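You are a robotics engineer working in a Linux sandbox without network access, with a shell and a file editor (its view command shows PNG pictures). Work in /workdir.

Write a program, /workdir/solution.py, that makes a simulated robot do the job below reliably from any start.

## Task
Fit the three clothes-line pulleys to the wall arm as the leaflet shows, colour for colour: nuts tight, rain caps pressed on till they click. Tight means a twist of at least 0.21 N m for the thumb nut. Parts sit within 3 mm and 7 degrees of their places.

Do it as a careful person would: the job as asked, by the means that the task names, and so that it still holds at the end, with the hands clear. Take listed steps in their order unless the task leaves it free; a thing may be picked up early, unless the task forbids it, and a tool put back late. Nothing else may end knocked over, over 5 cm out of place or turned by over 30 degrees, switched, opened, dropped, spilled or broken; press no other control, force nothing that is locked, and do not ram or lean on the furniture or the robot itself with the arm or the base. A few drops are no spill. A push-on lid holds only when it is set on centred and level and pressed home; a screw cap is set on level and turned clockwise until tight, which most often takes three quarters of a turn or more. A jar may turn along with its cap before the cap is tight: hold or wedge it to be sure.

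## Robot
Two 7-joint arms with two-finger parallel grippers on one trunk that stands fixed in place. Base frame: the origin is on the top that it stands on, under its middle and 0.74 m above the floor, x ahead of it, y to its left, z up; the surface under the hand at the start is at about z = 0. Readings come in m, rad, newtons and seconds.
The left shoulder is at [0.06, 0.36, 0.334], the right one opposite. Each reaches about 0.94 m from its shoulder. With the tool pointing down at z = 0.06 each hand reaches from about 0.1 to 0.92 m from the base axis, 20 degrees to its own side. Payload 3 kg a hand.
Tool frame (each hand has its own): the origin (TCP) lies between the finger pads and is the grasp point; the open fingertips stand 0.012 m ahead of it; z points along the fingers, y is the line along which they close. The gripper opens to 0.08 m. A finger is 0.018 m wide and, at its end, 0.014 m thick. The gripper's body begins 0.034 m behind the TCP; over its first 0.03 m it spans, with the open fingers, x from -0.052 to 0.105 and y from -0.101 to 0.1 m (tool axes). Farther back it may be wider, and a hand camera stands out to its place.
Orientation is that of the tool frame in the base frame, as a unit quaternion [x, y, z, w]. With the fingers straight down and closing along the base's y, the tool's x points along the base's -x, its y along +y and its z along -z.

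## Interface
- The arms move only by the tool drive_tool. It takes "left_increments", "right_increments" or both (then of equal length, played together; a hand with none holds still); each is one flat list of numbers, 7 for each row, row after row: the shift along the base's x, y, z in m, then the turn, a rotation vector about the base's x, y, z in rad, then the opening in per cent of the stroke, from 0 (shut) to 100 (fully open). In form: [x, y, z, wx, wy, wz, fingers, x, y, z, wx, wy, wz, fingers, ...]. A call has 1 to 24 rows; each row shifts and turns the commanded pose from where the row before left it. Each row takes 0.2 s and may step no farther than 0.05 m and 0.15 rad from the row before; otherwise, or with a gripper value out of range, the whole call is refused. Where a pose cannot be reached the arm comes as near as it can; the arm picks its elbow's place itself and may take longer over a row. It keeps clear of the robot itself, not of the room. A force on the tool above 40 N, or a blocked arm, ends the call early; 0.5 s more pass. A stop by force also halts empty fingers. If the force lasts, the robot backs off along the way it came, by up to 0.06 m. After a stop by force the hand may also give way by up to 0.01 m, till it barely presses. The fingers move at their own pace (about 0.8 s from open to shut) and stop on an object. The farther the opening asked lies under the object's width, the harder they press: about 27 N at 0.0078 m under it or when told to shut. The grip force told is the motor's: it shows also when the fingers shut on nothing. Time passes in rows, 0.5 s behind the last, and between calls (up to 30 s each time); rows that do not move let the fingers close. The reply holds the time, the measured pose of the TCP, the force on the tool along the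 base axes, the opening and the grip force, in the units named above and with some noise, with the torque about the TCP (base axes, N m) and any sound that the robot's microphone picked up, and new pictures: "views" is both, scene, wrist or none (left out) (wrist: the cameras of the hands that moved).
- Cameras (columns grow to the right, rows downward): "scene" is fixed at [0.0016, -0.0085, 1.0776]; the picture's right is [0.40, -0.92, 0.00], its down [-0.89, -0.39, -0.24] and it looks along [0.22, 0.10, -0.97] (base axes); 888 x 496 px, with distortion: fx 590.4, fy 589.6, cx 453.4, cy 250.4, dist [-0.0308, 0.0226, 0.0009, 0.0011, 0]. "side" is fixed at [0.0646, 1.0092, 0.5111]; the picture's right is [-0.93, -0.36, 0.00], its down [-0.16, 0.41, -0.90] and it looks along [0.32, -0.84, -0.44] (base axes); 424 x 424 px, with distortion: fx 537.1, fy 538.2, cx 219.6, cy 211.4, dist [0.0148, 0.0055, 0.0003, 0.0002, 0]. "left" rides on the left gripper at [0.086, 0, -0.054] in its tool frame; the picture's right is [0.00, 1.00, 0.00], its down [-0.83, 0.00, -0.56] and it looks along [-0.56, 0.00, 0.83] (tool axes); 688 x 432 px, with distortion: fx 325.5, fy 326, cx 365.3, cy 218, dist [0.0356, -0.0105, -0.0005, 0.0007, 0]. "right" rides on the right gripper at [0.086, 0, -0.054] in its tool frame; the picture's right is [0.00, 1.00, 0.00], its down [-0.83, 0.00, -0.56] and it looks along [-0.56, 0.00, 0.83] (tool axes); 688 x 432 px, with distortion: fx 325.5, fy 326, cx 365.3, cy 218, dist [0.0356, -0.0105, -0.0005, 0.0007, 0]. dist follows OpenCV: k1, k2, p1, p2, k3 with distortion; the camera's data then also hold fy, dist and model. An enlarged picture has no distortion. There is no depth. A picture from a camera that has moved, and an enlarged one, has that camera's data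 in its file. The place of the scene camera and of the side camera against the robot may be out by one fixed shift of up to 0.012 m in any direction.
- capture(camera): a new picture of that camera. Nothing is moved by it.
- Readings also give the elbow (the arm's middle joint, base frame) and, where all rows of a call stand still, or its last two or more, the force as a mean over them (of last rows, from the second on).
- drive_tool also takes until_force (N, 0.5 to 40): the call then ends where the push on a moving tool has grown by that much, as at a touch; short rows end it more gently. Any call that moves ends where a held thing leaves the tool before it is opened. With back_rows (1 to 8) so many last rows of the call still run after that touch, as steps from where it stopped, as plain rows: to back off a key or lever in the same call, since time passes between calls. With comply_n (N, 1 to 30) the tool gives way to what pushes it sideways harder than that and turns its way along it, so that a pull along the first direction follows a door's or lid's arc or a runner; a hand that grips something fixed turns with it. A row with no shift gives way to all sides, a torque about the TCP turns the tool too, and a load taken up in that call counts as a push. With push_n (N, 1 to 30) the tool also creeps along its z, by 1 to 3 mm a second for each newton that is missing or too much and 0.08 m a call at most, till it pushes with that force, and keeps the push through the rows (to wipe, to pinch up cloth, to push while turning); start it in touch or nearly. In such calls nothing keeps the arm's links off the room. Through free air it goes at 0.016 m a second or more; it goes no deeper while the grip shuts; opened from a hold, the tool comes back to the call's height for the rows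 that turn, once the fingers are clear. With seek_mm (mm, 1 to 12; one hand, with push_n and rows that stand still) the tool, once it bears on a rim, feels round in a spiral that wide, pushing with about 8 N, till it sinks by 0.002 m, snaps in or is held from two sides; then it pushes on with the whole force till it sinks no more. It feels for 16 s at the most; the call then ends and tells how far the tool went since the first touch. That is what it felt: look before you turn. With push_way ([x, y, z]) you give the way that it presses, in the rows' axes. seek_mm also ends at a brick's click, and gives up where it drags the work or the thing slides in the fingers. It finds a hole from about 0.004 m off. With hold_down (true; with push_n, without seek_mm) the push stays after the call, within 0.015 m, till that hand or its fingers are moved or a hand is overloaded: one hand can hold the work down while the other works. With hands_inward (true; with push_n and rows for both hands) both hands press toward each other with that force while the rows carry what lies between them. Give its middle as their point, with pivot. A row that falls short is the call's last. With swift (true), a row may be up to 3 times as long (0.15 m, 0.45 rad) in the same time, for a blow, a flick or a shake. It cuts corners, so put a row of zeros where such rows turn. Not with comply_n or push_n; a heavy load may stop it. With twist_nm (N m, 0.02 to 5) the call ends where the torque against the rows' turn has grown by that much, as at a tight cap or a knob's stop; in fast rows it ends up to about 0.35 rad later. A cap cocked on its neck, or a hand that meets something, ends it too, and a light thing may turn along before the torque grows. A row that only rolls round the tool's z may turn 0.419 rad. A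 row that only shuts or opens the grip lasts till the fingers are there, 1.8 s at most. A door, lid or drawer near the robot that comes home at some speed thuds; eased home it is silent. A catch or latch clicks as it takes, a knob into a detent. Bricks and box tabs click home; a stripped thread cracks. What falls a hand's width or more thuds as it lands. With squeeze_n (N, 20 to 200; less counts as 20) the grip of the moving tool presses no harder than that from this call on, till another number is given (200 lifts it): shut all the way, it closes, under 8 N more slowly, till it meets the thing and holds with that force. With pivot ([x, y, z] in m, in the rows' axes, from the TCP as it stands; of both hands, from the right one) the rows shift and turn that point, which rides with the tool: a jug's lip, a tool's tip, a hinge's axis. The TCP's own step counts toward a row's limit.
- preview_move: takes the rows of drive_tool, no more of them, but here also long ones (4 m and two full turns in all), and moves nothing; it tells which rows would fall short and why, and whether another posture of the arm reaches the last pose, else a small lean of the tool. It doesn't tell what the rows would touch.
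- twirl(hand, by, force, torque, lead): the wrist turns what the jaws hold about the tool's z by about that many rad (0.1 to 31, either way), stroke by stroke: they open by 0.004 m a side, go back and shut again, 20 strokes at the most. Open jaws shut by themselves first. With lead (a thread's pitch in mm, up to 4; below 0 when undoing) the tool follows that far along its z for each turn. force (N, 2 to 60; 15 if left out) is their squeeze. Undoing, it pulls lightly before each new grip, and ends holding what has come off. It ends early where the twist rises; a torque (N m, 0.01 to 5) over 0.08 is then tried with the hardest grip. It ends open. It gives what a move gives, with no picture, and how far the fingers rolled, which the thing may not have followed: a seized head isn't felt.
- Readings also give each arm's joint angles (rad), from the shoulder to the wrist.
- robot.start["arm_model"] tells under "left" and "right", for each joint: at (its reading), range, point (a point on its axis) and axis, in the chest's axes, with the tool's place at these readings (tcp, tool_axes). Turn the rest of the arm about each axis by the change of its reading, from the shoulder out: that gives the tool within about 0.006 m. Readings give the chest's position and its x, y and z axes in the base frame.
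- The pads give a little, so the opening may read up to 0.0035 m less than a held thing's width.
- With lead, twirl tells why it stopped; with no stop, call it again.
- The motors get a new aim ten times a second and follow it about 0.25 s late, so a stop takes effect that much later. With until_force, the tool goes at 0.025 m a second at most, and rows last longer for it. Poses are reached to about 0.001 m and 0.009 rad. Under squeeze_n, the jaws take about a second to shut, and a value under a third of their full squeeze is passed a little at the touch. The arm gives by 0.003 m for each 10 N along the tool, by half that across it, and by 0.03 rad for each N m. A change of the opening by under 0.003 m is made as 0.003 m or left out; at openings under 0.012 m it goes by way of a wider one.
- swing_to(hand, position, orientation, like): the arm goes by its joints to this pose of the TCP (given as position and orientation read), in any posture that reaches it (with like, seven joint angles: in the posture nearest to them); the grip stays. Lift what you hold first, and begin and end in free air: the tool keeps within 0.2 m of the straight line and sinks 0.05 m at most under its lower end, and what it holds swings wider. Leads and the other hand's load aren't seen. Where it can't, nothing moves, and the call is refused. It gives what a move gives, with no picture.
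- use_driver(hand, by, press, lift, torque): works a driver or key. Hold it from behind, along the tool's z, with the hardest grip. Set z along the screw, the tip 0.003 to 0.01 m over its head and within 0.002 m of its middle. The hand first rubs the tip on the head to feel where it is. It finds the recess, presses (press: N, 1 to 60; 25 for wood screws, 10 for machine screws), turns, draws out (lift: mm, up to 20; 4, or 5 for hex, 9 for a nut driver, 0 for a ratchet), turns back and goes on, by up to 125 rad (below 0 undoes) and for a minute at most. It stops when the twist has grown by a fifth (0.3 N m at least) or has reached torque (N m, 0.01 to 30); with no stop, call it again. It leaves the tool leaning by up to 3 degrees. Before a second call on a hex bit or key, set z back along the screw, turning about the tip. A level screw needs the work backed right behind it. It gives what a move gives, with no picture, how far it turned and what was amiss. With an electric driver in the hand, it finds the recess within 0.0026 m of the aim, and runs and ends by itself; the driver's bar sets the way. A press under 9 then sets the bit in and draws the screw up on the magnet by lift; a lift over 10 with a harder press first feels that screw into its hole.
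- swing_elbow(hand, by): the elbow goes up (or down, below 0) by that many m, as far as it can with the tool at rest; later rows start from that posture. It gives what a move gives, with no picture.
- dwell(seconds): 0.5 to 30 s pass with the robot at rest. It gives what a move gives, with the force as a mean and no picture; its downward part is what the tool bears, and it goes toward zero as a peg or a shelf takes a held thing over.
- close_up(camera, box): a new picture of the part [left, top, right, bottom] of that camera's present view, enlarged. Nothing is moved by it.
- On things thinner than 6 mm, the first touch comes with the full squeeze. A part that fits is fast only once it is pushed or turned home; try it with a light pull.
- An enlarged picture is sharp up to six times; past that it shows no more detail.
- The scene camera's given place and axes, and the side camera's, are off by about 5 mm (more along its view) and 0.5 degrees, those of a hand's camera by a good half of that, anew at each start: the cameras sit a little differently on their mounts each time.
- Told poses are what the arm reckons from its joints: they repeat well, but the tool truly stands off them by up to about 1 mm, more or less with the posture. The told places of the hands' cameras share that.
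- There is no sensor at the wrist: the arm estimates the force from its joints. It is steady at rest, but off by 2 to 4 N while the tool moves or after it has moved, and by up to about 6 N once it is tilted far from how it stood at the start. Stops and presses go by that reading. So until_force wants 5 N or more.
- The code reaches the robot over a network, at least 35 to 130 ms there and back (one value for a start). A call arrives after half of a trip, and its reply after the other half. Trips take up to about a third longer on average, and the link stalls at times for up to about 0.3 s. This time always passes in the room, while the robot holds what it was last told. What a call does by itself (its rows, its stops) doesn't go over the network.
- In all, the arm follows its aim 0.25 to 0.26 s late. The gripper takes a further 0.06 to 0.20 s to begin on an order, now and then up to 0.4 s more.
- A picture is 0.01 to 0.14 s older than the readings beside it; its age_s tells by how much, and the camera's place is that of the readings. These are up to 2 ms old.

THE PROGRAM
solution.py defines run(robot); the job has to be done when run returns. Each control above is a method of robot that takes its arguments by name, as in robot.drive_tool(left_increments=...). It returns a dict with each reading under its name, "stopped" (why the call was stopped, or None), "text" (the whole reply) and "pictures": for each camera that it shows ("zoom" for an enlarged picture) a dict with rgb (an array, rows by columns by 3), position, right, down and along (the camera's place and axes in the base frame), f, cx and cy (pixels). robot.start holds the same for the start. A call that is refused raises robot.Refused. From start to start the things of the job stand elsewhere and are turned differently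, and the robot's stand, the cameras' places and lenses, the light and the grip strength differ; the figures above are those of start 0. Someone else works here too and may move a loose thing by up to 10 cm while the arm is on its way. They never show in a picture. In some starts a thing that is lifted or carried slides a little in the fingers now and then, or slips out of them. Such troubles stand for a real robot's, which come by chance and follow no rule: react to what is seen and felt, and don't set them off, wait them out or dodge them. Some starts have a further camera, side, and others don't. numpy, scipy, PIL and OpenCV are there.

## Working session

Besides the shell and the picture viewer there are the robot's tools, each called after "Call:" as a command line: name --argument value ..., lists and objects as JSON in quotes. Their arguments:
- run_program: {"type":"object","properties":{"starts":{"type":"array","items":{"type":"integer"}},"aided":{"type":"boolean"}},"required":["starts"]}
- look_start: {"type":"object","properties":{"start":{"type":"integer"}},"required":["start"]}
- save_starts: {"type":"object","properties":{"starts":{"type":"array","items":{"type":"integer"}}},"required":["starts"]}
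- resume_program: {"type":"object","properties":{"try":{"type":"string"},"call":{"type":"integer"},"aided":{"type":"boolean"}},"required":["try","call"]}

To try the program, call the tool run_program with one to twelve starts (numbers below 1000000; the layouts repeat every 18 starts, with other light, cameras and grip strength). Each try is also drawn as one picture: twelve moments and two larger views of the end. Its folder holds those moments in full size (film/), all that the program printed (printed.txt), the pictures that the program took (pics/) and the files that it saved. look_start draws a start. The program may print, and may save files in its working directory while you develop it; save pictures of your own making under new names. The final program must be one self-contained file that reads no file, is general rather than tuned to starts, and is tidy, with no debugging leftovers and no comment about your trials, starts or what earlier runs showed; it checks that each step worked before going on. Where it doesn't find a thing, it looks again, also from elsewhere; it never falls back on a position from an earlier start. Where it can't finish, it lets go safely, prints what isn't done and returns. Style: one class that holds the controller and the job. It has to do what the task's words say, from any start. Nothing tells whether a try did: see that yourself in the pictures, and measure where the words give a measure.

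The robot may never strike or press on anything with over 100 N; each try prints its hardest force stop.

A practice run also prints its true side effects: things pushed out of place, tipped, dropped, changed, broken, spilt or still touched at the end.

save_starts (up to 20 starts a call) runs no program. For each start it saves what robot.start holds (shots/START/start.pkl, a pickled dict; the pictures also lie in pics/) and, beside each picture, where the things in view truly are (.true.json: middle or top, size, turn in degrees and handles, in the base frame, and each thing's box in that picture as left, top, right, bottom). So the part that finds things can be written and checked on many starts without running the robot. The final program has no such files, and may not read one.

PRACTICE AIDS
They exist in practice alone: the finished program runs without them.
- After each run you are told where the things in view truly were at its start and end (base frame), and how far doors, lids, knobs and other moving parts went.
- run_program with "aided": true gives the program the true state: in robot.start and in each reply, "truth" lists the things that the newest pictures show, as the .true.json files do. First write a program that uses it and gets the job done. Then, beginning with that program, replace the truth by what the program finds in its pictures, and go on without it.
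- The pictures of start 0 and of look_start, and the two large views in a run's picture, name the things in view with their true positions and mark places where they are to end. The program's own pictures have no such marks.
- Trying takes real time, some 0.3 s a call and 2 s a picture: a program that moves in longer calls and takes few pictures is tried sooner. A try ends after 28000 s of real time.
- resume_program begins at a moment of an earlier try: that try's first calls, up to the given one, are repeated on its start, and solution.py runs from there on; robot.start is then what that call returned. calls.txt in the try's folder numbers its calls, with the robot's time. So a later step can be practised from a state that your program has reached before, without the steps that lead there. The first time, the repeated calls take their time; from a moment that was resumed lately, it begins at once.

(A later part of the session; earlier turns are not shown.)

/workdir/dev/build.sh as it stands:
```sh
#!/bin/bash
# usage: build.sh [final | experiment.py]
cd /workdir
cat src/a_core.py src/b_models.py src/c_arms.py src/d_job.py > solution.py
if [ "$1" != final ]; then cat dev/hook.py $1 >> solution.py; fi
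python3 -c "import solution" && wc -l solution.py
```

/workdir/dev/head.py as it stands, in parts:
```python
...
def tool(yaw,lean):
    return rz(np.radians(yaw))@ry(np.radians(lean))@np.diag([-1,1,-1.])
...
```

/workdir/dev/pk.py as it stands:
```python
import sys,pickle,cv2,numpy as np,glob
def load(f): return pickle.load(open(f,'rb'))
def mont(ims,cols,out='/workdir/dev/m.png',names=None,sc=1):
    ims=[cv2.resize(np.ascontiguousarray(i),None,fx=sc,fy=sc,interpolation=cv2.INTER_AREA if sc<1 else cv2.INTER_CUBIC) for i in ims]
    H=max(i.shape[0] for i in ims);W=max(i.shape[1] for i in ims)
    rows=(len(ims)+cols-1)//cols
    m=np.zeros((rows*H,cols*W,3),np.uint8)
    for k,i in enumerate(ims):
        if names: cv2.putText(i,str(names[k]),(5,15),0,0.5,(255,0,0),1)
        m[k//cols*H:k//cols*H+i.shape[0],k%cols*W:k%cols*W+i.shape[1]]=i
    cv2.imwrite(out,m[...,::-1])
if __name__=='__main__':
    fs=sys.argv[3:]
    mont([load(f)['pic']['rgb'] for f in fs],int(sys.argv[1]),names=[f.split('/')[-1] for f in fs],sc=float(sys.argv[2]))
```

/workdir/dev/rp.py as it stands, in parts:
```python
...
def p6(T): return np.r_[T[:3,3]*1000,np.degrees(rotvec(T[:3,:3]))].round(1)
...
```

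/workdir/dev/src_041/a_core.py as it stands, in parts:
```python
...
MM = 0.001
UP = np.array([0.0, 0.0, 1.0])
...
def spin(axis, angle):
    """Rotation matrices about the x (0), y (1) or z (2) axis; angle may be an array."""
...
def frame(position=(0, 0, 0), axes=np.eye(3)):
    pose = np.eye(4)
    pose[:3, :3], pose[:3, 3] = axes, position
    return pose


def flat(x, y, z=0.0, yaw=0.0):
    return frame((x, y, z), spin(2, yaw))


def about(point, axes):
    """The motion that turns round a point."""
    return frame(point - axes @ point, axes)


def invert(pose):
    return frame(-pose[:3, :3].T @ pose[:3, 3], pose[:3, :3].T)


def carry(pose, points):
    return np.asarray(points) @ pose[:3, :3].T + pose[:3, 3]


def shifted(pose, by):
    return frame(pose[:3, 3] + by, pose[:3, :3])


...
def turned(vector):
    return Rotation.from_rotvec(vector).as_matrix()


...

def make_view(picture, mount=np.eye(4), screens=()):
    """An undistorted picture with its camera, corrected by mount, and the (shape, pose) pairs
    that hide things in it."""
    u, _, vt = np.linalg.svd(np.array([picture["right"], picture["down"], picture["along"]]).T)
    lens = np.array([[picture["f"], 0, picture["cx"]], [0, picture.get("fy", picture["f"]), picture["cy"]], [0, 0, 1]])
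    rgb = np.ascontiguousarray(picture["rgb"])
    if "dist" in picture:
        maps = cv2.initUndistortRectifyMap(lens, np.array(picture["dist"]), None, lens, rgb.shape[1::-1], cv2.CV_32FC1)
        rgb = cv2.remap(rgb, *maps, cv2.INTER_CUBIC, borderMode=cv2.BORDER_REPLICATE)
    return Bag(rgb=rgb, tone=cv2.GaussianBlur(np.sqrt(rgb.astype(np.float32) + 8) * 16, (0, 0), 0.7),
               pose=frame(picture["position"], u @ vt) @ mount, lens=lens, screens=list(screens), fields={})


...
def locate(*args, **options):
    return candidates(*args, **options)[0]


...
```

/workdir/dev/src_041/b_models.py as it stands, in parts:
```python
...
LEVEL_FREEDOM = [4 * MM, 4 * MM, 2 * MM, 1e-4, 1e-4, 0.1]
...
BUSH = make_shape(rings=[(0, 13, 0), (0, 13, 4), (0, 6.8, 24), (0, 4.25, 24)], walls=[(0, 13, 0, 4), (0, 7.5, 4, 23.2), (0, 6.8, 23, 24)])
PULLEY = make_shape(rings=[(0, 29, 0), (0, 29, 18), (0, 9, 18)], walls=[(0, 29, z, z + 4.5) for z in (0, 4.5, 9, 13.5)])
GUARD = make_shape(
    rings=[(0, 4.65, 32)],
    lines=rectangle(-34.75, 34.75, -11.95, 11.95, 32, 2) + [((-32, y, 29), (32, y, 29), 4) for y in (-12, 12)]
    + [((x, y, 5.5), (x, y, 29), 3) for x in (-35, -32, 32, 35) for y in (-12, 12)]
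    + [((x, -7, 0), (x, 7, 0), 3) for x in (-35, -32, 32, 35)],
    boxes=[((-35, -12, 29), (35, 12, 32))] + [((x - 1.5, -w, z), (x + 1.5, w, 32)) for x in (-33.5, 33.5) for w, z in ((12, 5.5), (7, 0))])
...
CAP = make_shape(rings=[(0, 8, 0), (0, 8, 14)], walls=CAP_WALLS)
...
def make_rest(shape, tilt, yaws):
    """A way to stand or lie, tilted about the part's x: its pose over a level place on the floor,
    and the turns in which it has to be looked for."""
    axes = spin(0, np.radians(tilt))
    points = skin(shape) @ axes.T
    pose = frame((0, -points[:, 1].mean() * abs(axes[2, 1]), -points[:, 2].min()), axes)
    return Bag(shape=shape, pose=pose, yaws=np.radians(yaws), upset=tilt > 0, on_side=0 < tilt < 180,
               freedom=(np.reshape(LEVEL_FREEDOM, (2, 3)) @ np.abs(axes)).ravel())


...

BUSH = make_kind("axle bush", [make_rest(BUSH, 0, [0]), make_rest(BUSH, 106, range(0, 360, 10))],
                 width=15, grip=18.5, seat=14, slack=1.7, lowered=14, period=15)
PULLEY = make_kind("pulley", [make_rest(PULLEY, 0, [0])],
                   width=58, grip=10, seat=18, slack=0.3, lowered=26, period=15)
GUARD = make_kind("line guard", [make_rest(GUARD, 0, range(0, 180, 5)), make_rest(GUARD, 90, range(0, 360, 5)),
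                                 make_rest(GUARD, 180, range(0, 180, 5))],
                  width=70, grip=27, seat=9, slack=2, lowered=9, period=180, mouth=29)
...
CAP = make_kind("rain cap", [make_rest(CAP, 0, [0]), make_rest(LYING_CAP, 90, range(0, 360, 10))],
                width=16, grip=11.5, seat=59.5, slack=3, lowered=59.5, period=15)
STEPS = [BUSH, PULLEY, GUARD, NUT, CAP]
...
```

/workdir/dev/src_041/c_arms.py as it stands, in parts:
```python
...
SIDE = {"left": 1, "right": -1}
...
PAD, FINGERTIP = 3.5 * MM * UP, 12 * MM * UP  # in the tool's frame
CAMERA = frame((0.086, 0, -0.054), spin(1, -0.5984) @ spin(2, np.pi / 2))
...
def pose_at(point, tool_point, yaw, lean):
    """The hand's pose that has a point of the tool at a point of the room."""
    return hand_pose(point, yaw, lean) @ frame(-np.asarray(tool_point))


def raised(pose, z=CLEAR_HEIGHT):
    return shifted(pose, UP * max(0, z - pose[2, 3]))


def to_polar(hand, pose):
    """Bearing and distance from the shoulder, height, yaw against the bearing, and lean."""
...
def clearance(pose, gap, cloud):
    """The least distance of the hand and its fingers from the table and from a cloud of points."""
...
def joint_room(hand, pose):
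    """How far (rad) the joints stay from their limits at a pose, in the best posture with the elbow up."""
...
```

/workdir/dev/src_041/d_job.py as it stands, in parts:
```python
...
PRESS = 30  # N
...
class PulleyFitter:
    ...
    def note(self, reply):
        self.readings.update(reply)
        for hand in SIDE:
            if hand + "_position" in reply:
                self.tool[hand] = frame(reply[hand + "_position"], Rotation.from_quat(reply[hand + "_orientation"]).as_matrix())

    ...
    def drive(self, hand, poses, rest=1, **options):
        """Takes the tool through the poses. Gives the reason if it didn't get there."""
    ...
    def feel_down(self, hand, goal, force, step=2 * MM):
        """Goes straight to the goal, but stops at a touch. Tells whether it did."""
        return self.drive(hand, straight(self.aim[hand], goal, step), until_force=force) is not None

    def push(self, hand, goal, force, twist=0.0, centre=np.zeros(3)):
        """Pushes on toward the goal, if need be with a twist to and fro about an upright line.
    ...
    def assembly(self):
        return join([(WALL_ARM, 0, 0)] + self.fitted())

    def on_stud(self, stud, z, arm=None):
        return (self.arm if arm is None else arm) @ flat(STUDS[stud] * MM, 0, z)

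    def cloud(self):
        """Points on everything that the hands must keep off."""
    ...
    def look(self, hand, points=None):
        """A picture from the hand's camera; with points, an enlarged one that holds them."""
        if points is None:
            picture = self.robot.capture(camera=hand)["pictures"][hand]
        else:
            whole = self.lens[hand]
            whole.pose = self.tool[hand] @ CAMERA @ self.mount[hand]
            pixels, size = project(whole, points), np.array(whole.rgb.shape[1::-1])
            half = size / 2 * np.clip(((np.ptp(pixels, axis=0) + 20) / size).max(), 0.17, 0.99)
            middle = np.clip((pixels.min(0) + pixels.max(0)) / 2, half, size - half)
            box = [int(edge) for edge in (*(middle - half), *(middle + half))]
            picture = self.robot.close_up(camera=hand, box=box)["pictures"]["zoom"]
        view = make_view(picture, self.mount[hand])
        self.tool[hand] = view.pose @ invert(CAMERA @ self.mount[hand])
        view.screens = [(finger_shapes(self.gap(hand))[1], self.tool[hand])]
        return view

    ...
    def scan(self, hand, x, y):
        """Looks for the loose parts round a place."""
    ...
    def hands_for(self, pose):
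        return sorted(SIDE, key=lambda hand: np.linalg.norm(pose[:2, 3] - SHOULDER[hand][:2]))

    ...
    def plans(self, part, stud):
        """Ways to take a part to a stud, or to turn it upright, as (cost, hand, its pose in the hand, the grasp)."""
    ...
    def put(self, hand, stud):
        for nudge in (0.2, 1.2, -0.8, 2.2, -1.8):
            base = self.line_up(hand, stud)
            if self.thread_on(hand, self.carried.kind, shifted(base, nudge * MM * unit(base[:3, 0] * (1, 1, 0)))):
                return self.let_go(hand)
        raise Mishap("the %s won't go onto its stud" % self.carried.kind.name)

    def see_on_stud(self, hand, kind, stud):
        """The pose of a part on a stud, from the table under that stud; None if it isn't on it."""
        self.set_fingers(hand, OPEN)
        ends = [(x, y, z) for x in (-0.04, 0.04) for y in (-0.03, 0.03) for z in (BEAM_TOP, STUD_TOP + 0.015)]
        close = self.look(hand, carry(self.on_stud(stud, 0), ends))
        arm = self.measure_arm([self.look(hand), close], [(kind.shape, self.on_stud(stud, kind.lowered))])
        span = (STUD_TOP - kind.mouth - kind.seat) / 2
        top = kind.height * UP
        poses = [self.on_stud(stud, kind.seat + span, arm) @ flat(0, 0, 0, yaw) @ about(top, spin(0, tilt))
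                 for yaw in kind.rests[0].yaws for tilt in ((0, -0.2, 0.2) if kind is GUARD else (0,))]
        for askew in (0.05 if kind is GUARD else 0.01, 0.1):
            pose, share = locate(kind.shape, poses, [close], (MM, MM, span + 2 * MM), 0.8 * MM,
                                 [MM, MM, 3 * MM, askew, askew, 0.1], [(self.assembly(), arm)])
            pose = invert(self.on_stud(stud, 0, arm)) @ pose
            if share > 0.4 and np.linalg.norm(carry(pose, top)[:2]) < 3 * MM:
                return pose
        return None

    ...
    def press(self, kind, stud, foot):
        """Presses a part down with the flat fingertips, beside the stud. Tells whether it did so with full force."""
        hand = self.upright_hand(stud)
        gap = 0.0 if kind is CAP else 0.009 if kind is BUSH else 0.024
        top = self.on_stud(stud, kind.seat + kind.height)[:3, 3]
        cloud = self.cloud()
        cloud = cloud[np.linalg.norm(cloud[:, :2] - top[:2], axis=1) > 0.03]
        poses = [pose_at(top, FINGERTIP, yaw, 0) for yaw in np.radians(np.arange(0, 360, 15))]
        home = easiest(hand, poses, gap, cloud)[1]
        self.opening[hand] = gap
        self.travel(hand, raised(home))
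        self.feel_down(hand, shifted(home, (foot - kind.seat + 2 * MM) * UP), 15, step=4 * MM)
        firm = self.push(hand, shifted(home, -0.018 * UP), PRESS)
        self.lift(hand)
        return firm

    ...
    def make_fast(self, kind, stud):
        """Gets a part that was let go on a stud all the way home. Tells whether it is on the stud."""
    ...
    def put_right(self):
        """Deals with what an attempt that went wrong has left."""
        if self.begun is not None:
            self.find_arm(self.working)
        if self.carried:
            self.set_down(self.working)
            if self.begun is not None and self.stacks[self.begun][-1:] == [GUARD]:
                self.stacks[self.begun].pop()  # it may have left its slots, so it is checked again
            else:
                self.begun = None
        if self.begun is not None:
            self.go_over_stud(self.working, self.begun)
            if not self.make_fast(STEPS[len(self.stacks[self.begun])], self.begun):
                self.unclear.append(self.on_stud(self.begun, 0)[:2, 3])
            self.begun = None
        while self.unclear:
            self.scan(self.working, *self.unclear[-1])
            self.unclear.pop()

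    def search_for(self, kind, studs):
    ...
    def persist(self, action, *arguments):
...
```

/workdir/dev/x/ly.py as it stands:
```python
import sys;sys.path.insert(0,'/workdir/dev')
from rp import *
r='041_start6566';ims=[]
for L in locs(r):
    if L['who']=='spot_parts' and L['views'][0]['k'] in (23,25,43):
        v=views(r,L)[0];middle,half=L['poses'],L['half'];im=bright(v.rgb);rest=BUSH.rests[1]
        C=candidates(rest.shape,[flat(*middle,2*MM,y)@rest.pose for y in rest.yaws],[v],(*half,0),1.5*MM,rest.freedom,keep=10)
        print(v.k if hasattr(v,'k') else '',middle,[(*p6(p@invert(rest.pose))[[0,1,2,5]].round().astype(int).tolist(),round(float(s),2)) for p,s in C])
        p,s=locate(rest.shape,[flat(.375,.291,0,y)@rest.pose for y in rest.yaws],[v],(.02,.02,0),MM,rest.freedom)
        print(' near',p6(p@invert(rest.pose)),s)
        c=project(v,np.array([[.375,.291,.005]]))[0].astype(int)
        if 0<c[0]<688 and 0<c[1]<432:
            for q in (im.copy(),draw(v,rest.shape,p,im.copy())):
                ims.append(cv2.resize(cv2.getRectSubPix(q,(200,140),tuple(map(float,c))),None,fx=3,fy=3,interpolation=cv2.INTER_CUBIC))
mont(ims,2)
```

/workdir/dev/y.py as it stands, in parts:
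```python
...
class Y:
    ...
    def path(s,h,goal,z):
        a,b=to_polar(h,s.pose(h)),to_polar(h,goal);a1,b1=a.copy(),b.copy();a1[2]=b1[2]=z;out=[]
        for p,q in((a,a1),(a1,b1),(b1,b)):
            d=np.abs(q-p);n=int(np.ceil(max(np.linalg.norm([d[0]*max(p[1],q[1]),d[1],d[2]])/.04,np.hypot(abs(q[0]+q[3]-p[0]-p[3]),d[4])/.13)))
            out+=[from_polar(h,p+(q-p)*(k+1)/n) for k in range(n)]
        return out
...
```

View /workdir/dev/m.png

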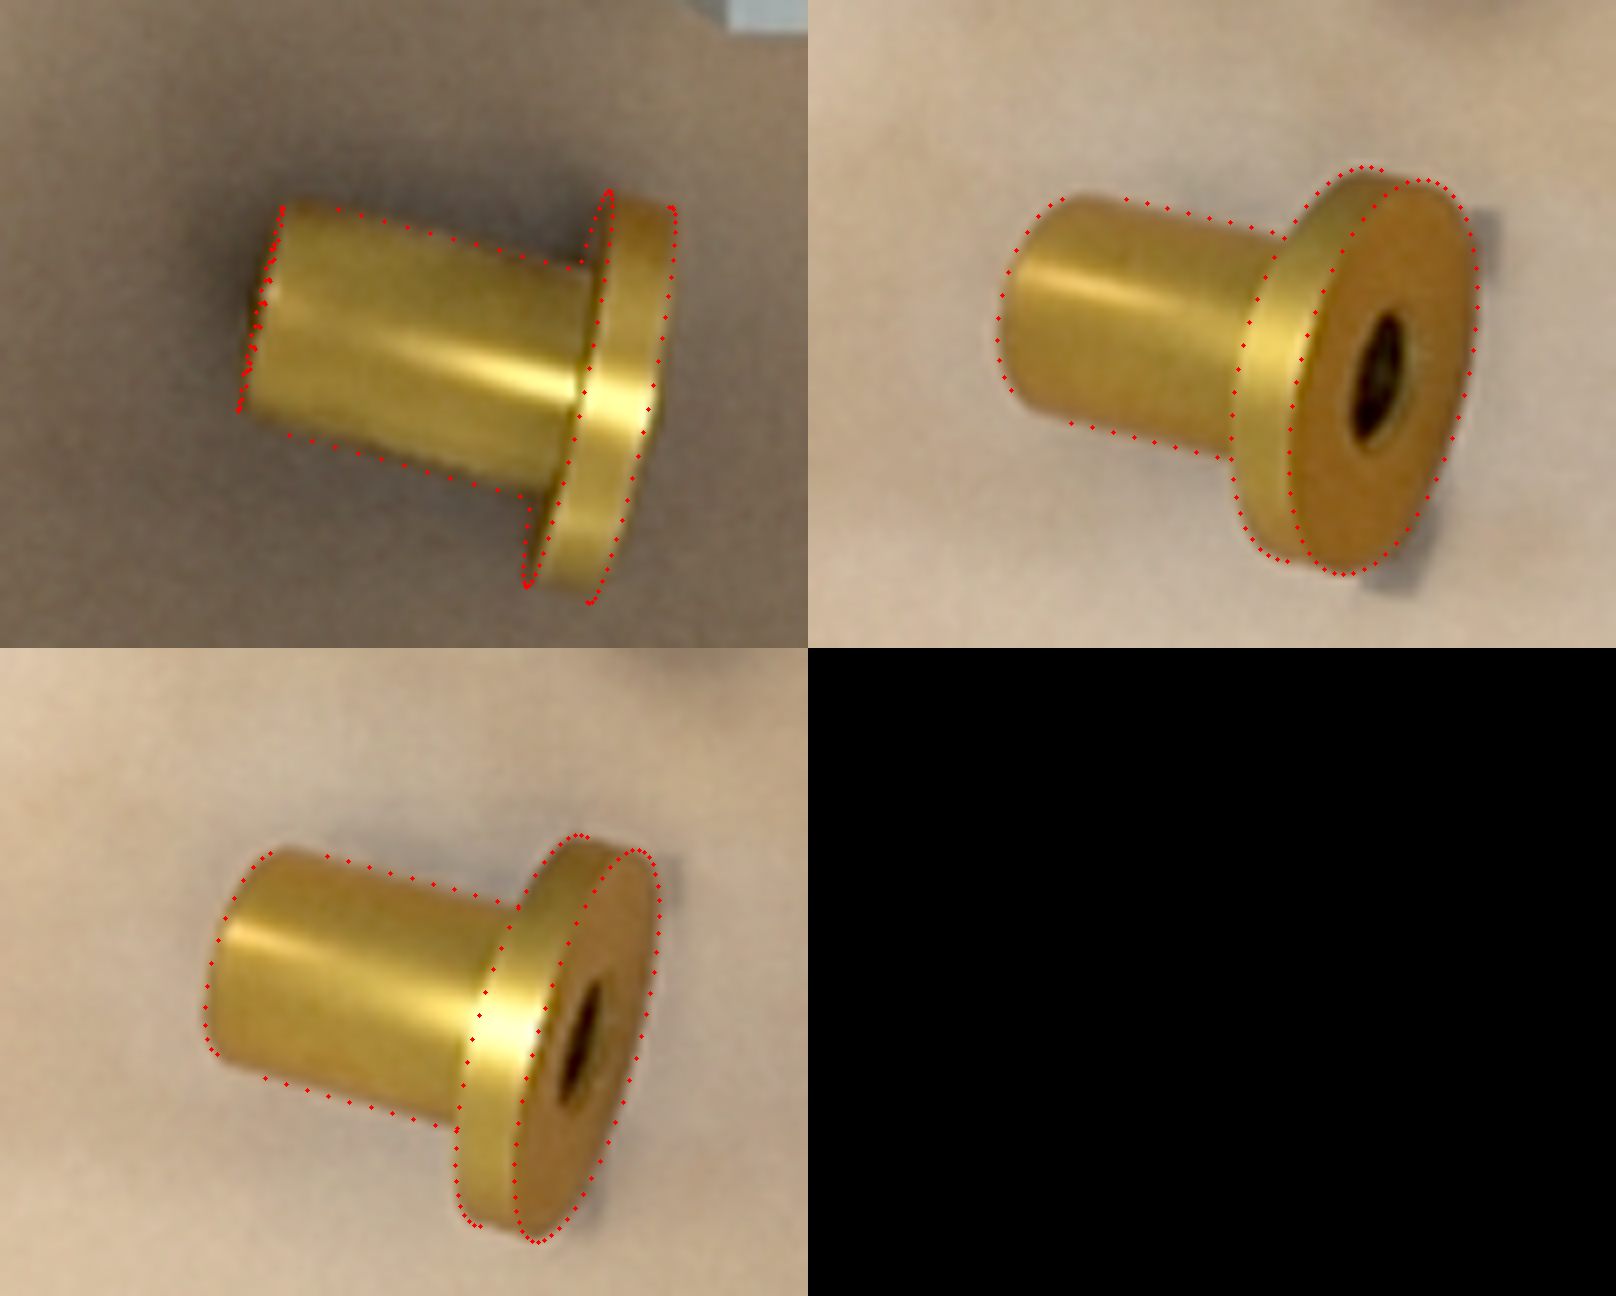

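```bash
cd /workdir; python3 - <<'E'
import re
def sub(f,a,b,n=1):
    s=open(f).read(); assert s.count(a)==n,(f,a,s.count(a)); open(f,'w').write(s.replace(a,b))
J='src/d_job.py';M='src/b_models.py';C='src/a_core.py'
sub(M,"make_rest(BUSH, 106,","make_rest(BUSH, 103,")
sub(M,"""    return Bag(shape=shape, pose=pose, yaws=np.radians(yaws), upset=tilt > 0, on_side=0 < tilt < 180,
               freedom=(np.reshape(LEVEL_FREEDOM, (2, 3)) @ np.abs(axes)).ravel())""",
"""    freedom = (np.reshape(LEVEL_FREEDOM, (2, 3)) @ np.abs(axes)).ravel() + (0, 0, 0, 0.03 if tilt else 0, 0, 0)
    return Bag(shape=shape, pose=pose, yaws=np.radians(yaws), upset=tilt > 0, on_side=0 < tilt < 180, freedom=freedom)""")
sub(C,'''def make_view(picture, mount=np.eye(4), screens=()):
    """An undistorted picture with its camera, corrected by mount, and the (shape, pose) pairs
    that hide things in it."""''','''def make_view(picture):
    """An undistorted picture with its camera. Its screens are the (shape, pose) pairs that hide things in it."""''')
sub(C,'pose=frame(picture["position"], u @ vt) @ mount, lens=lens, screens=list(screens), fields={})','pose=frame(picture["position"], u @ vt), lens=lens, screens=[], fields={})')
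sub(J,"""        view = make_view(picture, self.mount[hand])
        self.tool[hand] = view.pose @ invert(CAMERA @ self.mount[hand])
""","""        view = make_view(picture)
        self.tool[hand] = frame(self.tool[hand][:3, 3], (view.pose @ invert(CAMERA))[:3, :3])  # its axes are the finer reading
        view.pose = self.tool[hand] @ CAMERA @ self.mount[hand]
""")
sub(J,"for nudge in (0.2, 1.2, -0.8, 2.2, -1.8):","for nudge in (0, -1, 1, -2, 2):")
sub(J,"""        top = kind.height * UP
        poses = [self.on_stud(stud, kind.seat + span, arm) @ flat(0, 0, 0, yaw) @ about(top, spin(0, tilt))
                 for yaw in kind.rests[0].yaws for tilt in ((0, -0.2, 0.2) if kind is GUARD else (0,))]
        for askew in (0.05 if kind is GUARD else 0.01, 0.1):
            pose, share = locate(kind.shape, poses, [close], (MM, MM, span + 2 * MM), 0.8 * MM,
                                 [MM, MM, 3 * MM, askew, askew, 0.1], [(self.assembly(), arm)])
            pose = invert(self.on_stud(stud, 0, arm)) @ pose
            if share > 0.4 and np.linalg.norm(carry(pose, top)[:2]) < 3 * MM:
                return pose
""","""        hole = (kind.mouth + kind.height) / 2 * UP
        cocked = [np.eye(4)] + [about(hole, turned(way @ (0.22, 0, 0))) for way in spin(2, np.pi / 4 * np.array([0, 4, 1, 2, 3, 5, 6, 7]))]
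        for tilts, play in ((cocked[:3], 0.05) if kind is GUARD else (cocked[:1], 0.01), (cocked, 0.1)):
            poses = [self.on_stud(stud, kind.seat + span, arm) @ flat(0, 0, 0, yaw) @ tilt for yaw in kind.rests[0].yaws for tilt in tilts]
            pose, share = locate(kind.shape, poses, [close], (MM, MM, span + 2 * MM), 0.8 * MM,
                                 [MM, MM, 3 * MM, play, play, 0.1], [(self.assembly(), arm)])
            pose = invert(self.on_stud(stud, 0, arm)) @ pose
            if share > 0.4 and np.linalg.norm(carry(pose, hole)[:2]) < 4 * MM:
                return pose
""")
sub(J,"""        self.feel_down(hand, shifted(home, (foot - kind.seat + 2 * MM) * UP), 15, step=4 * MM)
        firm = self.push(hand, shifted(home, -0.018 * UP), PRESS)
""","""        rise = foot - kind.seat
        self.feel_down(hand, shifted(home, (rise + 2 * MM) * UP), 15, step=4 * MM)
        if kind is not CAP and rise > 2 * MM:  # a twist frees it where it jams; the last push is a straight one
            self.push(hand, shifted(home, min(-4 * MM, rise - 0.011) * UP), PRESS, 0.25, top)
            self.drive(hand, [shifted(self.tool[hand], MM * UP)])
        firm = self.push(hand, shifted(home, -0.018 * UP), PRESS)
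""")
sub(J,"""            self.scan(self.working, *self.unclear[-1])
            self.unclear.pop()
""","""            x, y = self.unclear.pop()
            self.scan(self.hands_for(flat(x, y))[0], x, y)
""")
E
cat > dev/x/exp.py <<'E'
STATE='/workdir/runs/041_start4340/state_160.pkl'
def experiment(f):
    f.note(f.robot.start); f.aim=dict(f.tool)
    print(f.make_fast(PULLEY,0)); f.begun=None; f.unclear=[]
    f.persist(f.fit_parts,6)
E
dev/build.sh dev/x/exp.py; python3 dev/x/ly.py | cut -c1-150
```

```text
1457 solution.py
 [0.36 0.2 ] [(283, 287, 2, -94, 0.25), (447, 256, 1, -92, 0.08), (448, 213, 2, -89, 0.07), (348, 331, 3, -1, 0.07), (451, 146, 2, -90, 0.07), (448, 2
 near [376.5 296.   -2.    0.3   0.5 -12.1] 0.4689037200296538
 [0.45 0.38] [(376, 295, -4, -13, 0.92), (451, 268, 2, -88, 0.05), (451, 260, 1, -90, 0.05), (452, 250, 1, -88, 0.03), (452, 226, 1, -88, 0.02), (452,
 near [376.9 295.2  -4.   -0.   -1.6 -13.2] 0.9398418882284968
 [0.4  0.33] [(377, 296, -4, -12, 0.89), (416, 493, 2, -90, 0.05), (418, 436, 2, -90, 0.04), (418, 455, 2, -91, 0.02), (420, 404, 2, -89, 0.02), (418,
 near [377.1 295.4  -3.8  -0.   -1.6 -13. ] 0.8924476611985421
```

Call:
resume_program --try "041_start4340" --call 160

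```text
start 4340: the program ran to its end; ended at 367 s after 42 calls; force stops 1, the hardest at 40 N; side effects: none; picture: runs/046_start4340/film.png
truly, at the start (base frame, m): wall arm middle [0.342, 0.167, 0.034], turned -89.0 degrees; axle bush middle [0.252, 0.429, 0.016], turned -93.0 degrees; green pulley middle [0.44, 0.507, 0.013], turned -93.0 degrees; line guard middle [0.225, -0.101, 0.02], turned 5.0 degrees; axle bush middle [0.343, 0.425, 0.016], turned -93.0 degrees; red pulley middle [0.256, 0.516, 0.013], turned -93.0 degrees; line guard middle [0.324, -0.092, 0.02], turned 5.0 degrees; axle bush middle [0.435, 0.42, 0.016], turned -93.0 degrees; blue pulley middle [0.348, 0.512, 0.013], turned -93.0 degrees; line guard middle [0.423, -0.084, 0.02], turned 5.0 degrees; thumb nut middle [0.238, -0.16, 0.011], turned -85.0 degrees; rain cap middle [0.242, -0.214, 0.013], turned -85.0 degrees; thumb nut middle [0.329, -0.152, 0.011], turned -85.0 degrees; rain cap middle [0.334, -0.206, 0.013], turned -85.0 degrees; thumb nut middle [0.421, -0.144, 0.011], turned -85.0 degrees; rain cap middle [0.426, -0.198, 0.013], turned -85.0 degrees
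truly, at the end (base frame, m): wall arm middle [0.342, 0.174, 0.034], turned -89.0 degrees; axle bush middle [0.344, 0.05, 0.026], turned 167.0 degrees; green pulley middle [0.341, 0.25, 0.027], turned -168.0 degrees; line guard middle [0.225, -0.101, 0.02], turned 5.0 degrees; axle bush middle [0.342, 0.149, 0.026], turned 160.0 degrees; red pulley middle [0.343, 0.148, 0.027], turned -175.0 degrees; line guard middle [0.324, -0.092, 0.02], turned 5.0 degrees; axle bush middle [0.341, 0.25, 0.026], turned -163.0 degrees; blue pulley middle [0.344, 0.049, 0.027], turned -180.0 degrees; line guard middle [0.423, -0.084, 0.02], turned 5.0 degrees; thumb nut middle [0.238, -0.16, 0.011], turned -85.0 degrees; rain cap middle [0.242, -0.214, 0.013], turned -85.0 degrees; thumb nut middle [0.329, -0.152, 0.011], turned -85.0 degrees; rain cap middle [0.334, -0.206, 0.013], turned -85.0 degrees; thumb nut middle [0.421, -0.144, 0.011], turned -85.0 degrees; rain cap middle [0.426, -0.198, 0.013], turned -85.0 degrees
True
```

```bash
cd /workdir; cut -c1-330 runs/046_start4340/log.txt | grep -v "measure_held\|close_up\|capture" | head -70
```

```text
> make_fast (pulley, 0) [655/1]
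> see_on_stud (left, pulley, 0) [655/1]
   #1 t285 l n2 d[0. 0. 0.] w0.00 g100  -> [338.1 251.8 114.8] F [-0.3, 0.0, -1.3] Tz -0.19 gap 80.1 0.1  
     locate measure_arm [342.5 149.3  -0.8   0.    0.  -89. ] share 0.97 L1
     locate see_on_stud [340.  249.9  30.1   0.    0.1 -89. ] share 0.30 L2
     locate see_on_stud [341.6 248.3  30.8   1.5 -18.9 -88.1] share 0.92 L3
< see_on_stud [  0.9   0.8  31.5  12.9 -11.2   0.1]
> press (pulley, 0, 0.0393) [659/2]
   #4 t289 l n13 d[ 64.2 295.3 215.2] w1.01 g100  -> [401.5 547.1 330.4] F [0.2, -0.6, -0.9] Tz -0.19 gap 80.1 0.0  
   #5 t294 r n24 d[ 115.2  566.3 -156.5] w1.50 g30  -> [517.2  19.9 173.7] F [0.7, -0.8, 0.2] Tz -0.06 gap 24.5 0.0  
   #6 t297 r n10 d[-176.8  230.   -58.7] w0.56 g30  -> [340.9 249.2 114.9] F [0.4, -1.4, -1.0] Tz 0.04 gap 24.5 0.1  
   #7 t300 r n12 d[  0.    0.  -43.7] w0.00 g30 {'until_force': 15} -> [340.9 249.4  71.9] F [0.5, -0.3, -0.2] Tz -0.01 gap 24.5 0.0  
   #8 t306 r n24 d[  0.    0.  -27.3] w0.00 g30 {'until_force': 30} -> [341.9 249.   52.5] F [-0.6, -9.2, 19.9] Tz -0.06 gap 24.7 0.6  
   #9 t306 r n2 d[ 1.1 -0.2  9.5] w-0.00 g30  -> [341.7 248.9  53.3] F [-0.2, -1.0, 1.2] Tz -0.15 gap 24.5 0.2  
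   #10 t311 r n24 d[ -1.1   0.2 -23.5] w0.00 g30 {'until_force': 30} -> [342.4 249.3  47.5] F [0.0, -0.3, 0.9] Tz -0.15 gap 24.5 0.0 stopped in row 19 (right hand): the force on the tool passed its limit at 40 N (the readings are from after th 
   #11 t312 r n5 d[ 0.   0.  67.5] w0.00 g30  -> [342.5 248.9 115.2] F [1.1, 0.5, -1.0] Tz -0.11 gap 24.5 0.1  
< press True
> see_on_stud (right, pulley, 0) [757/2]
   #12 t314 r n2 d[0. 0. 0.] w0.00 g100  -> [342.4 248.9 115. ] F [1.0, 0.6, -1.0] Tz -0.1 gap 79.9 0.1  
     locate measure_arm [342.  149.4  -1.8  -0.    0.  -88.9] share 0.85 L4
     locate see_on_stud [339.9 250.3  16.5  -0.1  -0.1 -88.9] share 0.92 L5
< see_on_stud [-1.  -0.  18.2 -0.  -0.1 -0. ]
< make_fast True
> fit_parts (6) [760/2]
> choose (pulley, (., ., ., ., ., .), (1)) [760/2]
   #15 t321 r n24 d[ 183.7 -634.3  156.4] w-1.51 g100  -> [ 526.  -385.3  271.1] F [0.0, 0.9, 0.1] Tz -0.08 gap 79.9 0.1  
   #16 t324 r n10 d[-123.8 -162.    58.6] w-0.56 g100  -> [ 401.9 -547.4  329.7] F [0.6, -0.4, 0.0] Tz -0.17 gap 79.9 0.0  
   #17 preview every row is in reach
< choose plan(left pulley red stud 1 polar [ 39. 251.  20.  -9.  30.])
> pick (plan(left pulley red stud 1 polar [ 39. 251.  20.  -9.  30.])) [777/4]
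   #18 t327 l n12 d[-146.4  -29.5 -269.6] w0.02 g88  -> [255.5 517.1  60.7] F [1.3, 0.5, 0.7] Tz -0.18 gap 70.0 0.0  
     locate pick [255.9 516.1   3.3  -0.    0.  120. ] share 0.94 L6
   #20 t328 l n2 d[  1.6  -0.5 -15. ] w0.00 g88  -> [257.5 517.   45.4] F [0.3, -0.9, -1.5] Tz -0.31 gap 70.0 0.0  
   #21 t330 l n8 d[  0.   0. -25.] w0.00 g88 {'until_force': 8} -> [256.5 516.8  20.8] F [0.6, 0.2, -0.4] Tz -0.2 gap 70.0 0.1  
   #22 t332 l n2 d[0. 0. 0.] w0.00 g0 {'squeeze_n': 30} -> [256.5 516.8  20.8] F [0.7, 0.3, -0.4] Tz -0.21 gap 57.0 30.0  
> put (left, 1) [790/4]
> line_up (left, 1) [790/4]
   #23 t337 l n20 d[  85.7 -368.9   82.3] w-1.29 g0  -> [342.7 147.7 103.4] F [-0.3, 1.9, -1.0] Tz -0.1 gap 57.0 29.9  
     locate look_for [342.  148.2  85.7  -0.1  -0.5  46. ] share 0.89 L7
     locate measure_arm [342.2 149.6  -0.5   0.    0.  -88.9] share 0.61 L8
< line_up [ 343.   149.    17.1  -56.7 -140.   -15. ]
> thread_on (left, pulley, [ 343.   149.    17.1  -56.7 -140.   -15. ]) [801/4]
   #26 t338 l n2 d[ -0.2   0.9 -14.3] w-0.00 g0  -> [342.3 148.6  88.7] F [0.6, 0.4, -0.8] Tz -0.04 gap 57.0 30.0  
   #27 t341 l n9 d[ 0.  0. -8.] w0.00 g0 {'until_force': 7} -> [342.6 148.4  81.2] F [-0.6, 1.6, -1.3] Tz 0.02 gap 57.0 29.9  
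   #28 t344 l n17 d[  0.    0.  -38.8] w0.00 g0 {'until_force': 9} -> [343.1 148.4  51.7] F [0.5, 1.8, -0.2] Tz 0.05 gap 57.0 29.6 stopped in row 14 (left hand): the force on the tool changed by as much as was asked; the commanded pose now l 
< thread_on True
> let_go (left) [814/4]
   #29 t345 l n2 d[0. 0. 0.] w0.00 g84  -> [343.1 148.4  51.7] F [0.3, 2.1, -0.4] Tz 0.05 gap 67.0 0.1  
   #30 t347 l n5 d[ 0.   0.  63.3] w0.00 g84  -> [342.4 148.4 115. ] F [0.8, 0.8, -1.4] Tz -0.2 gap 67.0 0.2  
> make_fast (pulley, 1) [819/4]
> see_on_stud (left, pulley, 1) [819/4]
   #31 t348 l n2 d[0. 0. 0.] w0.00 g100  -> [342.4 148.4 114.9] F [0.7, 0.7, -1.4] Tz -0.21 gap 80.1 0.1  
     locate measure_arm [342.4 149.5  -0.9   0.    0.  -89. ] share 0.73 L9
     locate see_on_stud [342.4 149.   34.    0.3   0.  -89. ] share 0.88 L10
< see_on_stud [ 0.5 -0.1 35.   0.2  0.2 -0. ]
> press (pulley, 1, 0.0352) [822/5]
   #34 t351 l n6 d[-0.7  1.1  0. ] w0.24 g30  -> [341.8 149.  115.6] F [-0.1, 1.0, -1.9] Tz -0.12 gap 24.1 0.1  
   #35 t354 l n13 d[  0.    0.  -47.8] w0.00 g30 {'until_force': 15} -> [342.  149.7  66.7] F [-0.3, 0.7, 0.4] Tz -0.08 gap 24.1 0.1  
   #36 t359 l n24 d[  0.    0.  -23.2] w0.00 g30 {'until_force': 30} -> [342.6 149.1  48.5] F [-1.2, 1.9, 12.7] Tz 0.0 gap 24.5 0.1  
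   #37 t360 l n2 d[ 0.2 -0.4  5.5] w-0.00 g30  -> [341.7 149.1  49.5] F [0.5, 0.9, -0.6] Tz 0.08 gap 24.1 0.0  
   #38 t364 l n24 d[ -0.2   0.4 -19.5] w0.00 g30 {'until_force': 30} -> [341.9 148.9  48.4] F [-0.3, 1.0, 3.6] Tz 0.0 gap 24.3 0.4 stopped in row 14 (left hand): the force on the tool changed by as much as was asked; the commanded pose now l 
   #39 t365 l n5 d[ 0.   0.  66.6] w0.00 g30  -> [341.5 149.7 114.9] F [0.0, 0.8, -3.0] Tz -0.09 gap 24.1 0.0  
< press True
> see_on_stud (left, pulley, 1) [900/5]
   #40 t367 l n2 d[0. 0. 0.] w0.00 g100  -> [341.6 149.7 114.8] F [0.1, 0.7, -2.9] Tz -0.08 gap 79.7 0.0  
     locate measure_arm [342.5 149.4  -0.8   0.   -0.  -88.9] share 0.73 L11
     locate see_on_stud [342.8 148.5  17.4   0.2   0.1 -88.9] share 0.95 L12
< see_on_stud [ 0.8  0.3 18.2  0.1  0.2 -0. ]
< make_fast True
```

```bash
cd /workdir; sed -i 's/keep=10)/keep=25)/' dev/x/ly.py; python3 dev/x/ly.py | cut -c1-150; ls runs/041_start6566/state_*; cat > dev/x/exp.py <<'E'
STATE='/workdir/runs/041_start6566/state_97.pkl'
def experiment(f):
    f.note(f.robot.start); f.aim=dict(f.tool); f.begun=None; f.unclear=[np.array([.376,.38])]
    f.persist(f.fit_parts,3)
E
dev/build.sh dev/x/exp.py
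```

```text
 [0.36 0.2 ] [(276, 305, 4, 0, 0.34), (295, 305, 3, 0, 0.3), (283, 287, 2, -94, 0.25), (289, 302, 2, 99, 0.24), (329, 332, 1, -3, 0.09), (454, 117, 2,
 near [376.5 296.   -2.    0.3   0.5 -12.1] 0.4689037200296538
 [0.45 0.38] [(376, 295, -4, -13, 0.92), (414, 492, 3, -81, 0.06), (416, 443, 2, -82, 0.06), (415, 497, 1, -82, 0.06), (451, 268, 2, -88, 0.05), (451,
 near [376.9 295.2  -4.   -0.   -1.6 -13.2] 0.9398418882284968
 [0.4  0.33] [(377, 296, -4, -12, 0.89), (315, 293, 2, 0, 0.28), (300, 293, 3, 0, 0.25), (294, 299, 3, -1, 0.14), (352, 440, 2, -48, 0.07), (420, 364,
 near [377.1 295.4  -3.8  -0.   -1.6 -13. ] 0.8924476611985421
runs/041_start6566/state_100.pkl
runs/041_start6566/state_103.pkl
runs/041_start6566/state_106.pkl
runs/041_start6566/state_110.pkl
runs/041_start6566/state_113.pkl
runs/041_start6566/state_116.pkl
runs/041_start6566/state_30.pkl
runs/041_start6566/state_43.pkl
runs/041_start6566/state_52.pkl
runs/041_start6566/state_67.pkl
runs/041_start6566/state_70.pkl
runs/041_start6566/state_94.pkl
runs/041_start6566/state_97.pkl
1456 solution.py
```

Call:
resume_program --try "041_start6566" --call 97

```text
start 6566: the program ran to its end; ended at 230 s after 24 calls; force stops 0; side effects: none; picture: runs/047_start6566/film.png
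truly, at the start (base frame, m): wall arm middle [0.285, 0.12, 0.034], turned -90.0 degrees; axle bush middle [0.191, 0.376, 0.016], turned -88.0 degrees; green pulley middle [0.372, 0.468, 0.013], turned -88.0 degrees; line guard middle [0.169, -0.152, 0.02], turned 7.0 degrees; axle bush middle [0.283, 0.378, 0.016], turned -88.0 degrees; red pulley middle [0.188, 0.463, 0.013], turned -88.0 degrees; line guard middle [0.268, -0.14, 0.02], turned 7.0 degrees; axle bush middle [0.375, 0.381, 0.016], turned -88.0 degrees; blue pulley middle [0.28, 0.465, 0.013], turned -88.0 degrees; line guard middle [0.366, -0.128, 0.02], turned 7.0 degrees; thumb nut middle [0.184, -0.211, 0.011], turned -83.0 degrees; rain cap middle [0.19, -0.265, 0.013], turned -83.0 degrees; thumb nut middle [0.275, -0.2, 0.011], turned -83.0 degrees; rain cap middle [0.281, -0.253, 0.013], turned -83.0 degrees; thumb nut middle [0.366, -0.189, 0.011], turned -83.0 degrees; rain cap middle [0.373, -0.242, 0.013], turned -83.0 degrees
truly, at the end (base frame, m): wall arm middle [0.287, 0.123, 0.034], turned -90.0 degrees; axle bush middle [0.287, 0.097, 0.026], turned -133.0 degrees; green pulley middle [0.372, 0.468, 0.013], turned -88.0 degrees; line guard middle [0.169, -0.152, 0.02], turned 7.0 degrees; axle bush middle [0.287, 0.198, 0.026], turned 165.0 degrees; red pulley middle [0.188, 0.463, 0.013], turned -88.0 degrees; line guard middle [0.268, -0.14, 0.02], turned 7.0 degrees; axle bush middle [0.375, 0.291, 0.01], turned 162.0 degrees; blue pulley middle [0.28, 0.465, 0.013], turned -88.0 degrees; line guard middle [0.366, -0.128, 0.02], turned 7.0 degrees; thumb nut middle [0.184, -0.211, 0.011], turned -83.0 degrees; rain cap middle [0.19, -0.265, 0.013], turned -83.0 degrees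; thumb nut middle [0.275, -0.2, 0.011], turned -83.0 degrees; rain cap middle [0.281, -0.253, 0.013], turned -83.0 degrees; thumb nut middle [0.366, -0.189, 0.011], turned -83.0 degrees; rain cap middle [0.373, -0.242, 0.013], turned -83.0 degrees
<run_path>.Stuck: no axle bush can be found and reached
```

```bash
cd /workdir; grep -o "('bush'[^)]*)" runs/047_start6566/log.txt; grep "preview\|choose" runs/047_start6566/log.txt | cut -c1-200; ls runs/047_start6566/state*; cat > dev/x/pl.py <<'E'
import sys;sys.path.insert(0,'/workdir/dev')
from rp import *
def load(fn):
    f = PulleyFitter.__new__(PulleyFitter); d = pickle.load(open(fn, 'rb')); f.__dict__.update(d)
    f.loose = [Bag(**dict(q, kind=STEPS[q['kind']], rest=STEPS[q['kind']].rests[q.get('rest', 0)])) for q in d['loose']]; f.stacks = [[STEPS[k] for k, z in s] for s in d['stacks']];f.mistakes=[];f.carried=None
    return f
if __name__=='__main__':
  f=load(sorted(glob.glob('/workdir/runs/047_start6566/state_*'),key=os.path.getmtime)[0]);cloud=f.cloud()
  for part in f.loose:
    if part.kind is BUSH:
        kind,rest=part.kind,part.rest;print(p6(part.place),f.plans(part,2))
        for hand in SIDE:
          for lean in np.radians([50,40,30,20,10,0]):
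            pad = carry(rest.pose, kind.grip * UP);pad[2] = max(pad[2], 8.5 * MM * np.cos(lean) + 9 * MM * abs(np.sin(lean)) + 1.5 * MM)
            g=part.place@pose_at(pad, PAD, -np.pi / 2, lean)
            print(hand,round(np.degrees(lean)),(to_polar(hand,g)*[57.3,1000,1000,57.3,57.3]).round(),'room %.2f %.2f'%(joint_room(hand,g),joint_room(hand,raised(g))),'clear %.1f'%(clearance(g,.027,cloud)*1000))
E
python3 dev/x/pl.py
```

```text
('bush', '', 376, 295, 103, '')
('bush', '', 376, 295, 103, '')
('bush', '', 376, 295, 103, '')
('bush', '', 376, 295, 103, '')
('bush', '', 376, 295, 103, '')
('bush', '', 376, 295, 103, '')
('bush', '', 376, 295, 103, '')
> choose (axle bush, (., ., ., ., ., .), (2)) [323/7]
> choose (axle bush, (., ., ., ., ., .), (2)) [337/12]
> choose (axle bush, (., ., ., ., ., .), (2)) [357/18]
> choose (axle bush, (., ., ., ., ., .), (2)) [376/24]
> choose (axle bush, (., ., ., ., ., .), (2)) [399/28]
> choose (axle bush, (., ., ., ., ., .), (2)) [413/33]
> choose (axle bush, (., ., ., ., ., .), (2)) [426/38]
    plan = self.choose(kind, self.loose, studs) or self.search_for(kind, studs)
runs/047_start6566/state_11.pkl
runs/047_start6566/state_14.pkl
runs/047_start6566/state_18.pkl
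runs/047_start6566/state_21.pkl
runs/047_start6566/state_24.pkl
runs/047_start6566/state_5.pkl
runs/047_start6566/state_8.pkl
[375.8 294.8   0.    0.    0.  -12.5] []
left 50 [-14. 323.  16. -89.  50.] room 0.42 0.33 clear -8.2
left 40 [-14. 323.  16. -89.  40.] room 0.36 0.28 clear -6.0
left 30 [-14. 323.  16. -89.  30.] room 0.31 0.24 clear -7.8
left 20 [-14. 322.  16. -89.  20.] room 0.29 0.20 clear -10.7
left 10 [-14. 322.  15. -89.  10.] room 0.28 0.17 clear -12.6
left 0 [-13. 322.  14. -89.  -0.] room 0.14 0.14 clear -13.5
right 50 [ 64. 715.  16. 193.  50.] room -0.38 -0.29 clear -8.2
right 40 [ 64. 715.  16. 193.  40.] room -0.13 0.23 clear -6.0
right 30 [ 64. 716.  16. 193.  30.] room 0.27 0.28 clear -7.8
right 20 [ 64. 716.  16. 193.  20.] room 0.41 0.54 clear -10.7
right 10 [ 64. 717.  15. 193.  10.] room 0.65 0.61 clear -12.6
right 0 [ 64. 717.  14. 193.  -0.] room 0.58 0.54 clear -13.5
```

```bash
cd /workdir; for f in runs/0[0-4]*/log.txt; do grep -H -B3 "left the tool" $f | grep "left the tool\|> line_up" | grep "left the" | sed 's/runs.//; s/.log.txt//; s/F \[.*gap/gap/; s/(.*//' | cut -c1-190; done; ls runs | wc -l; ls -d runs/02[0-9]_* runs/03[0-6]_* runs/041* | wc -l
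```

```text
036_start77:   #205 t387 r n17 d[100.  140.5  82.3] w-1.38 g0  -> [188.  -74.9 114.3] gap 0.0 25.4 stopped in row 5 
036_start84:   #113 t208 l n15 d[ -93.6 -252.5   82.3] w-1.07 g0  -> [437.8 514.7 105.9] gap 0.0 21.0 stopped in row 4 
036_start84:   #134 t254 l n15 d[ -94.6 -253.4   82.3] w-1.07 g0  -> [437.2 492.1 115. ] gap 0.2 0.0 stopped in row 5 
036_start84:   #208 t403 r n19 d[-77.2 334.9  82.3] w-1.63 g0  -> [421.9 -58.4 115.1] gap 0.0 20.5 stopped in row 5 
041_start6566:   #38 t58 l n15 d[ -90.5 -188.5   82.3] w-1.05 g0  -> [353.4 288.8 115.5] gap 0.0 19.6 stopped in row 8 
041_start8792:   #146 t246 l n22 d[  97.3 -388.8   82.3] w-1.56 g0  -> [244.  469.2 100.5] gap 26.9 0.0 stopped in row 4 
105
62
```

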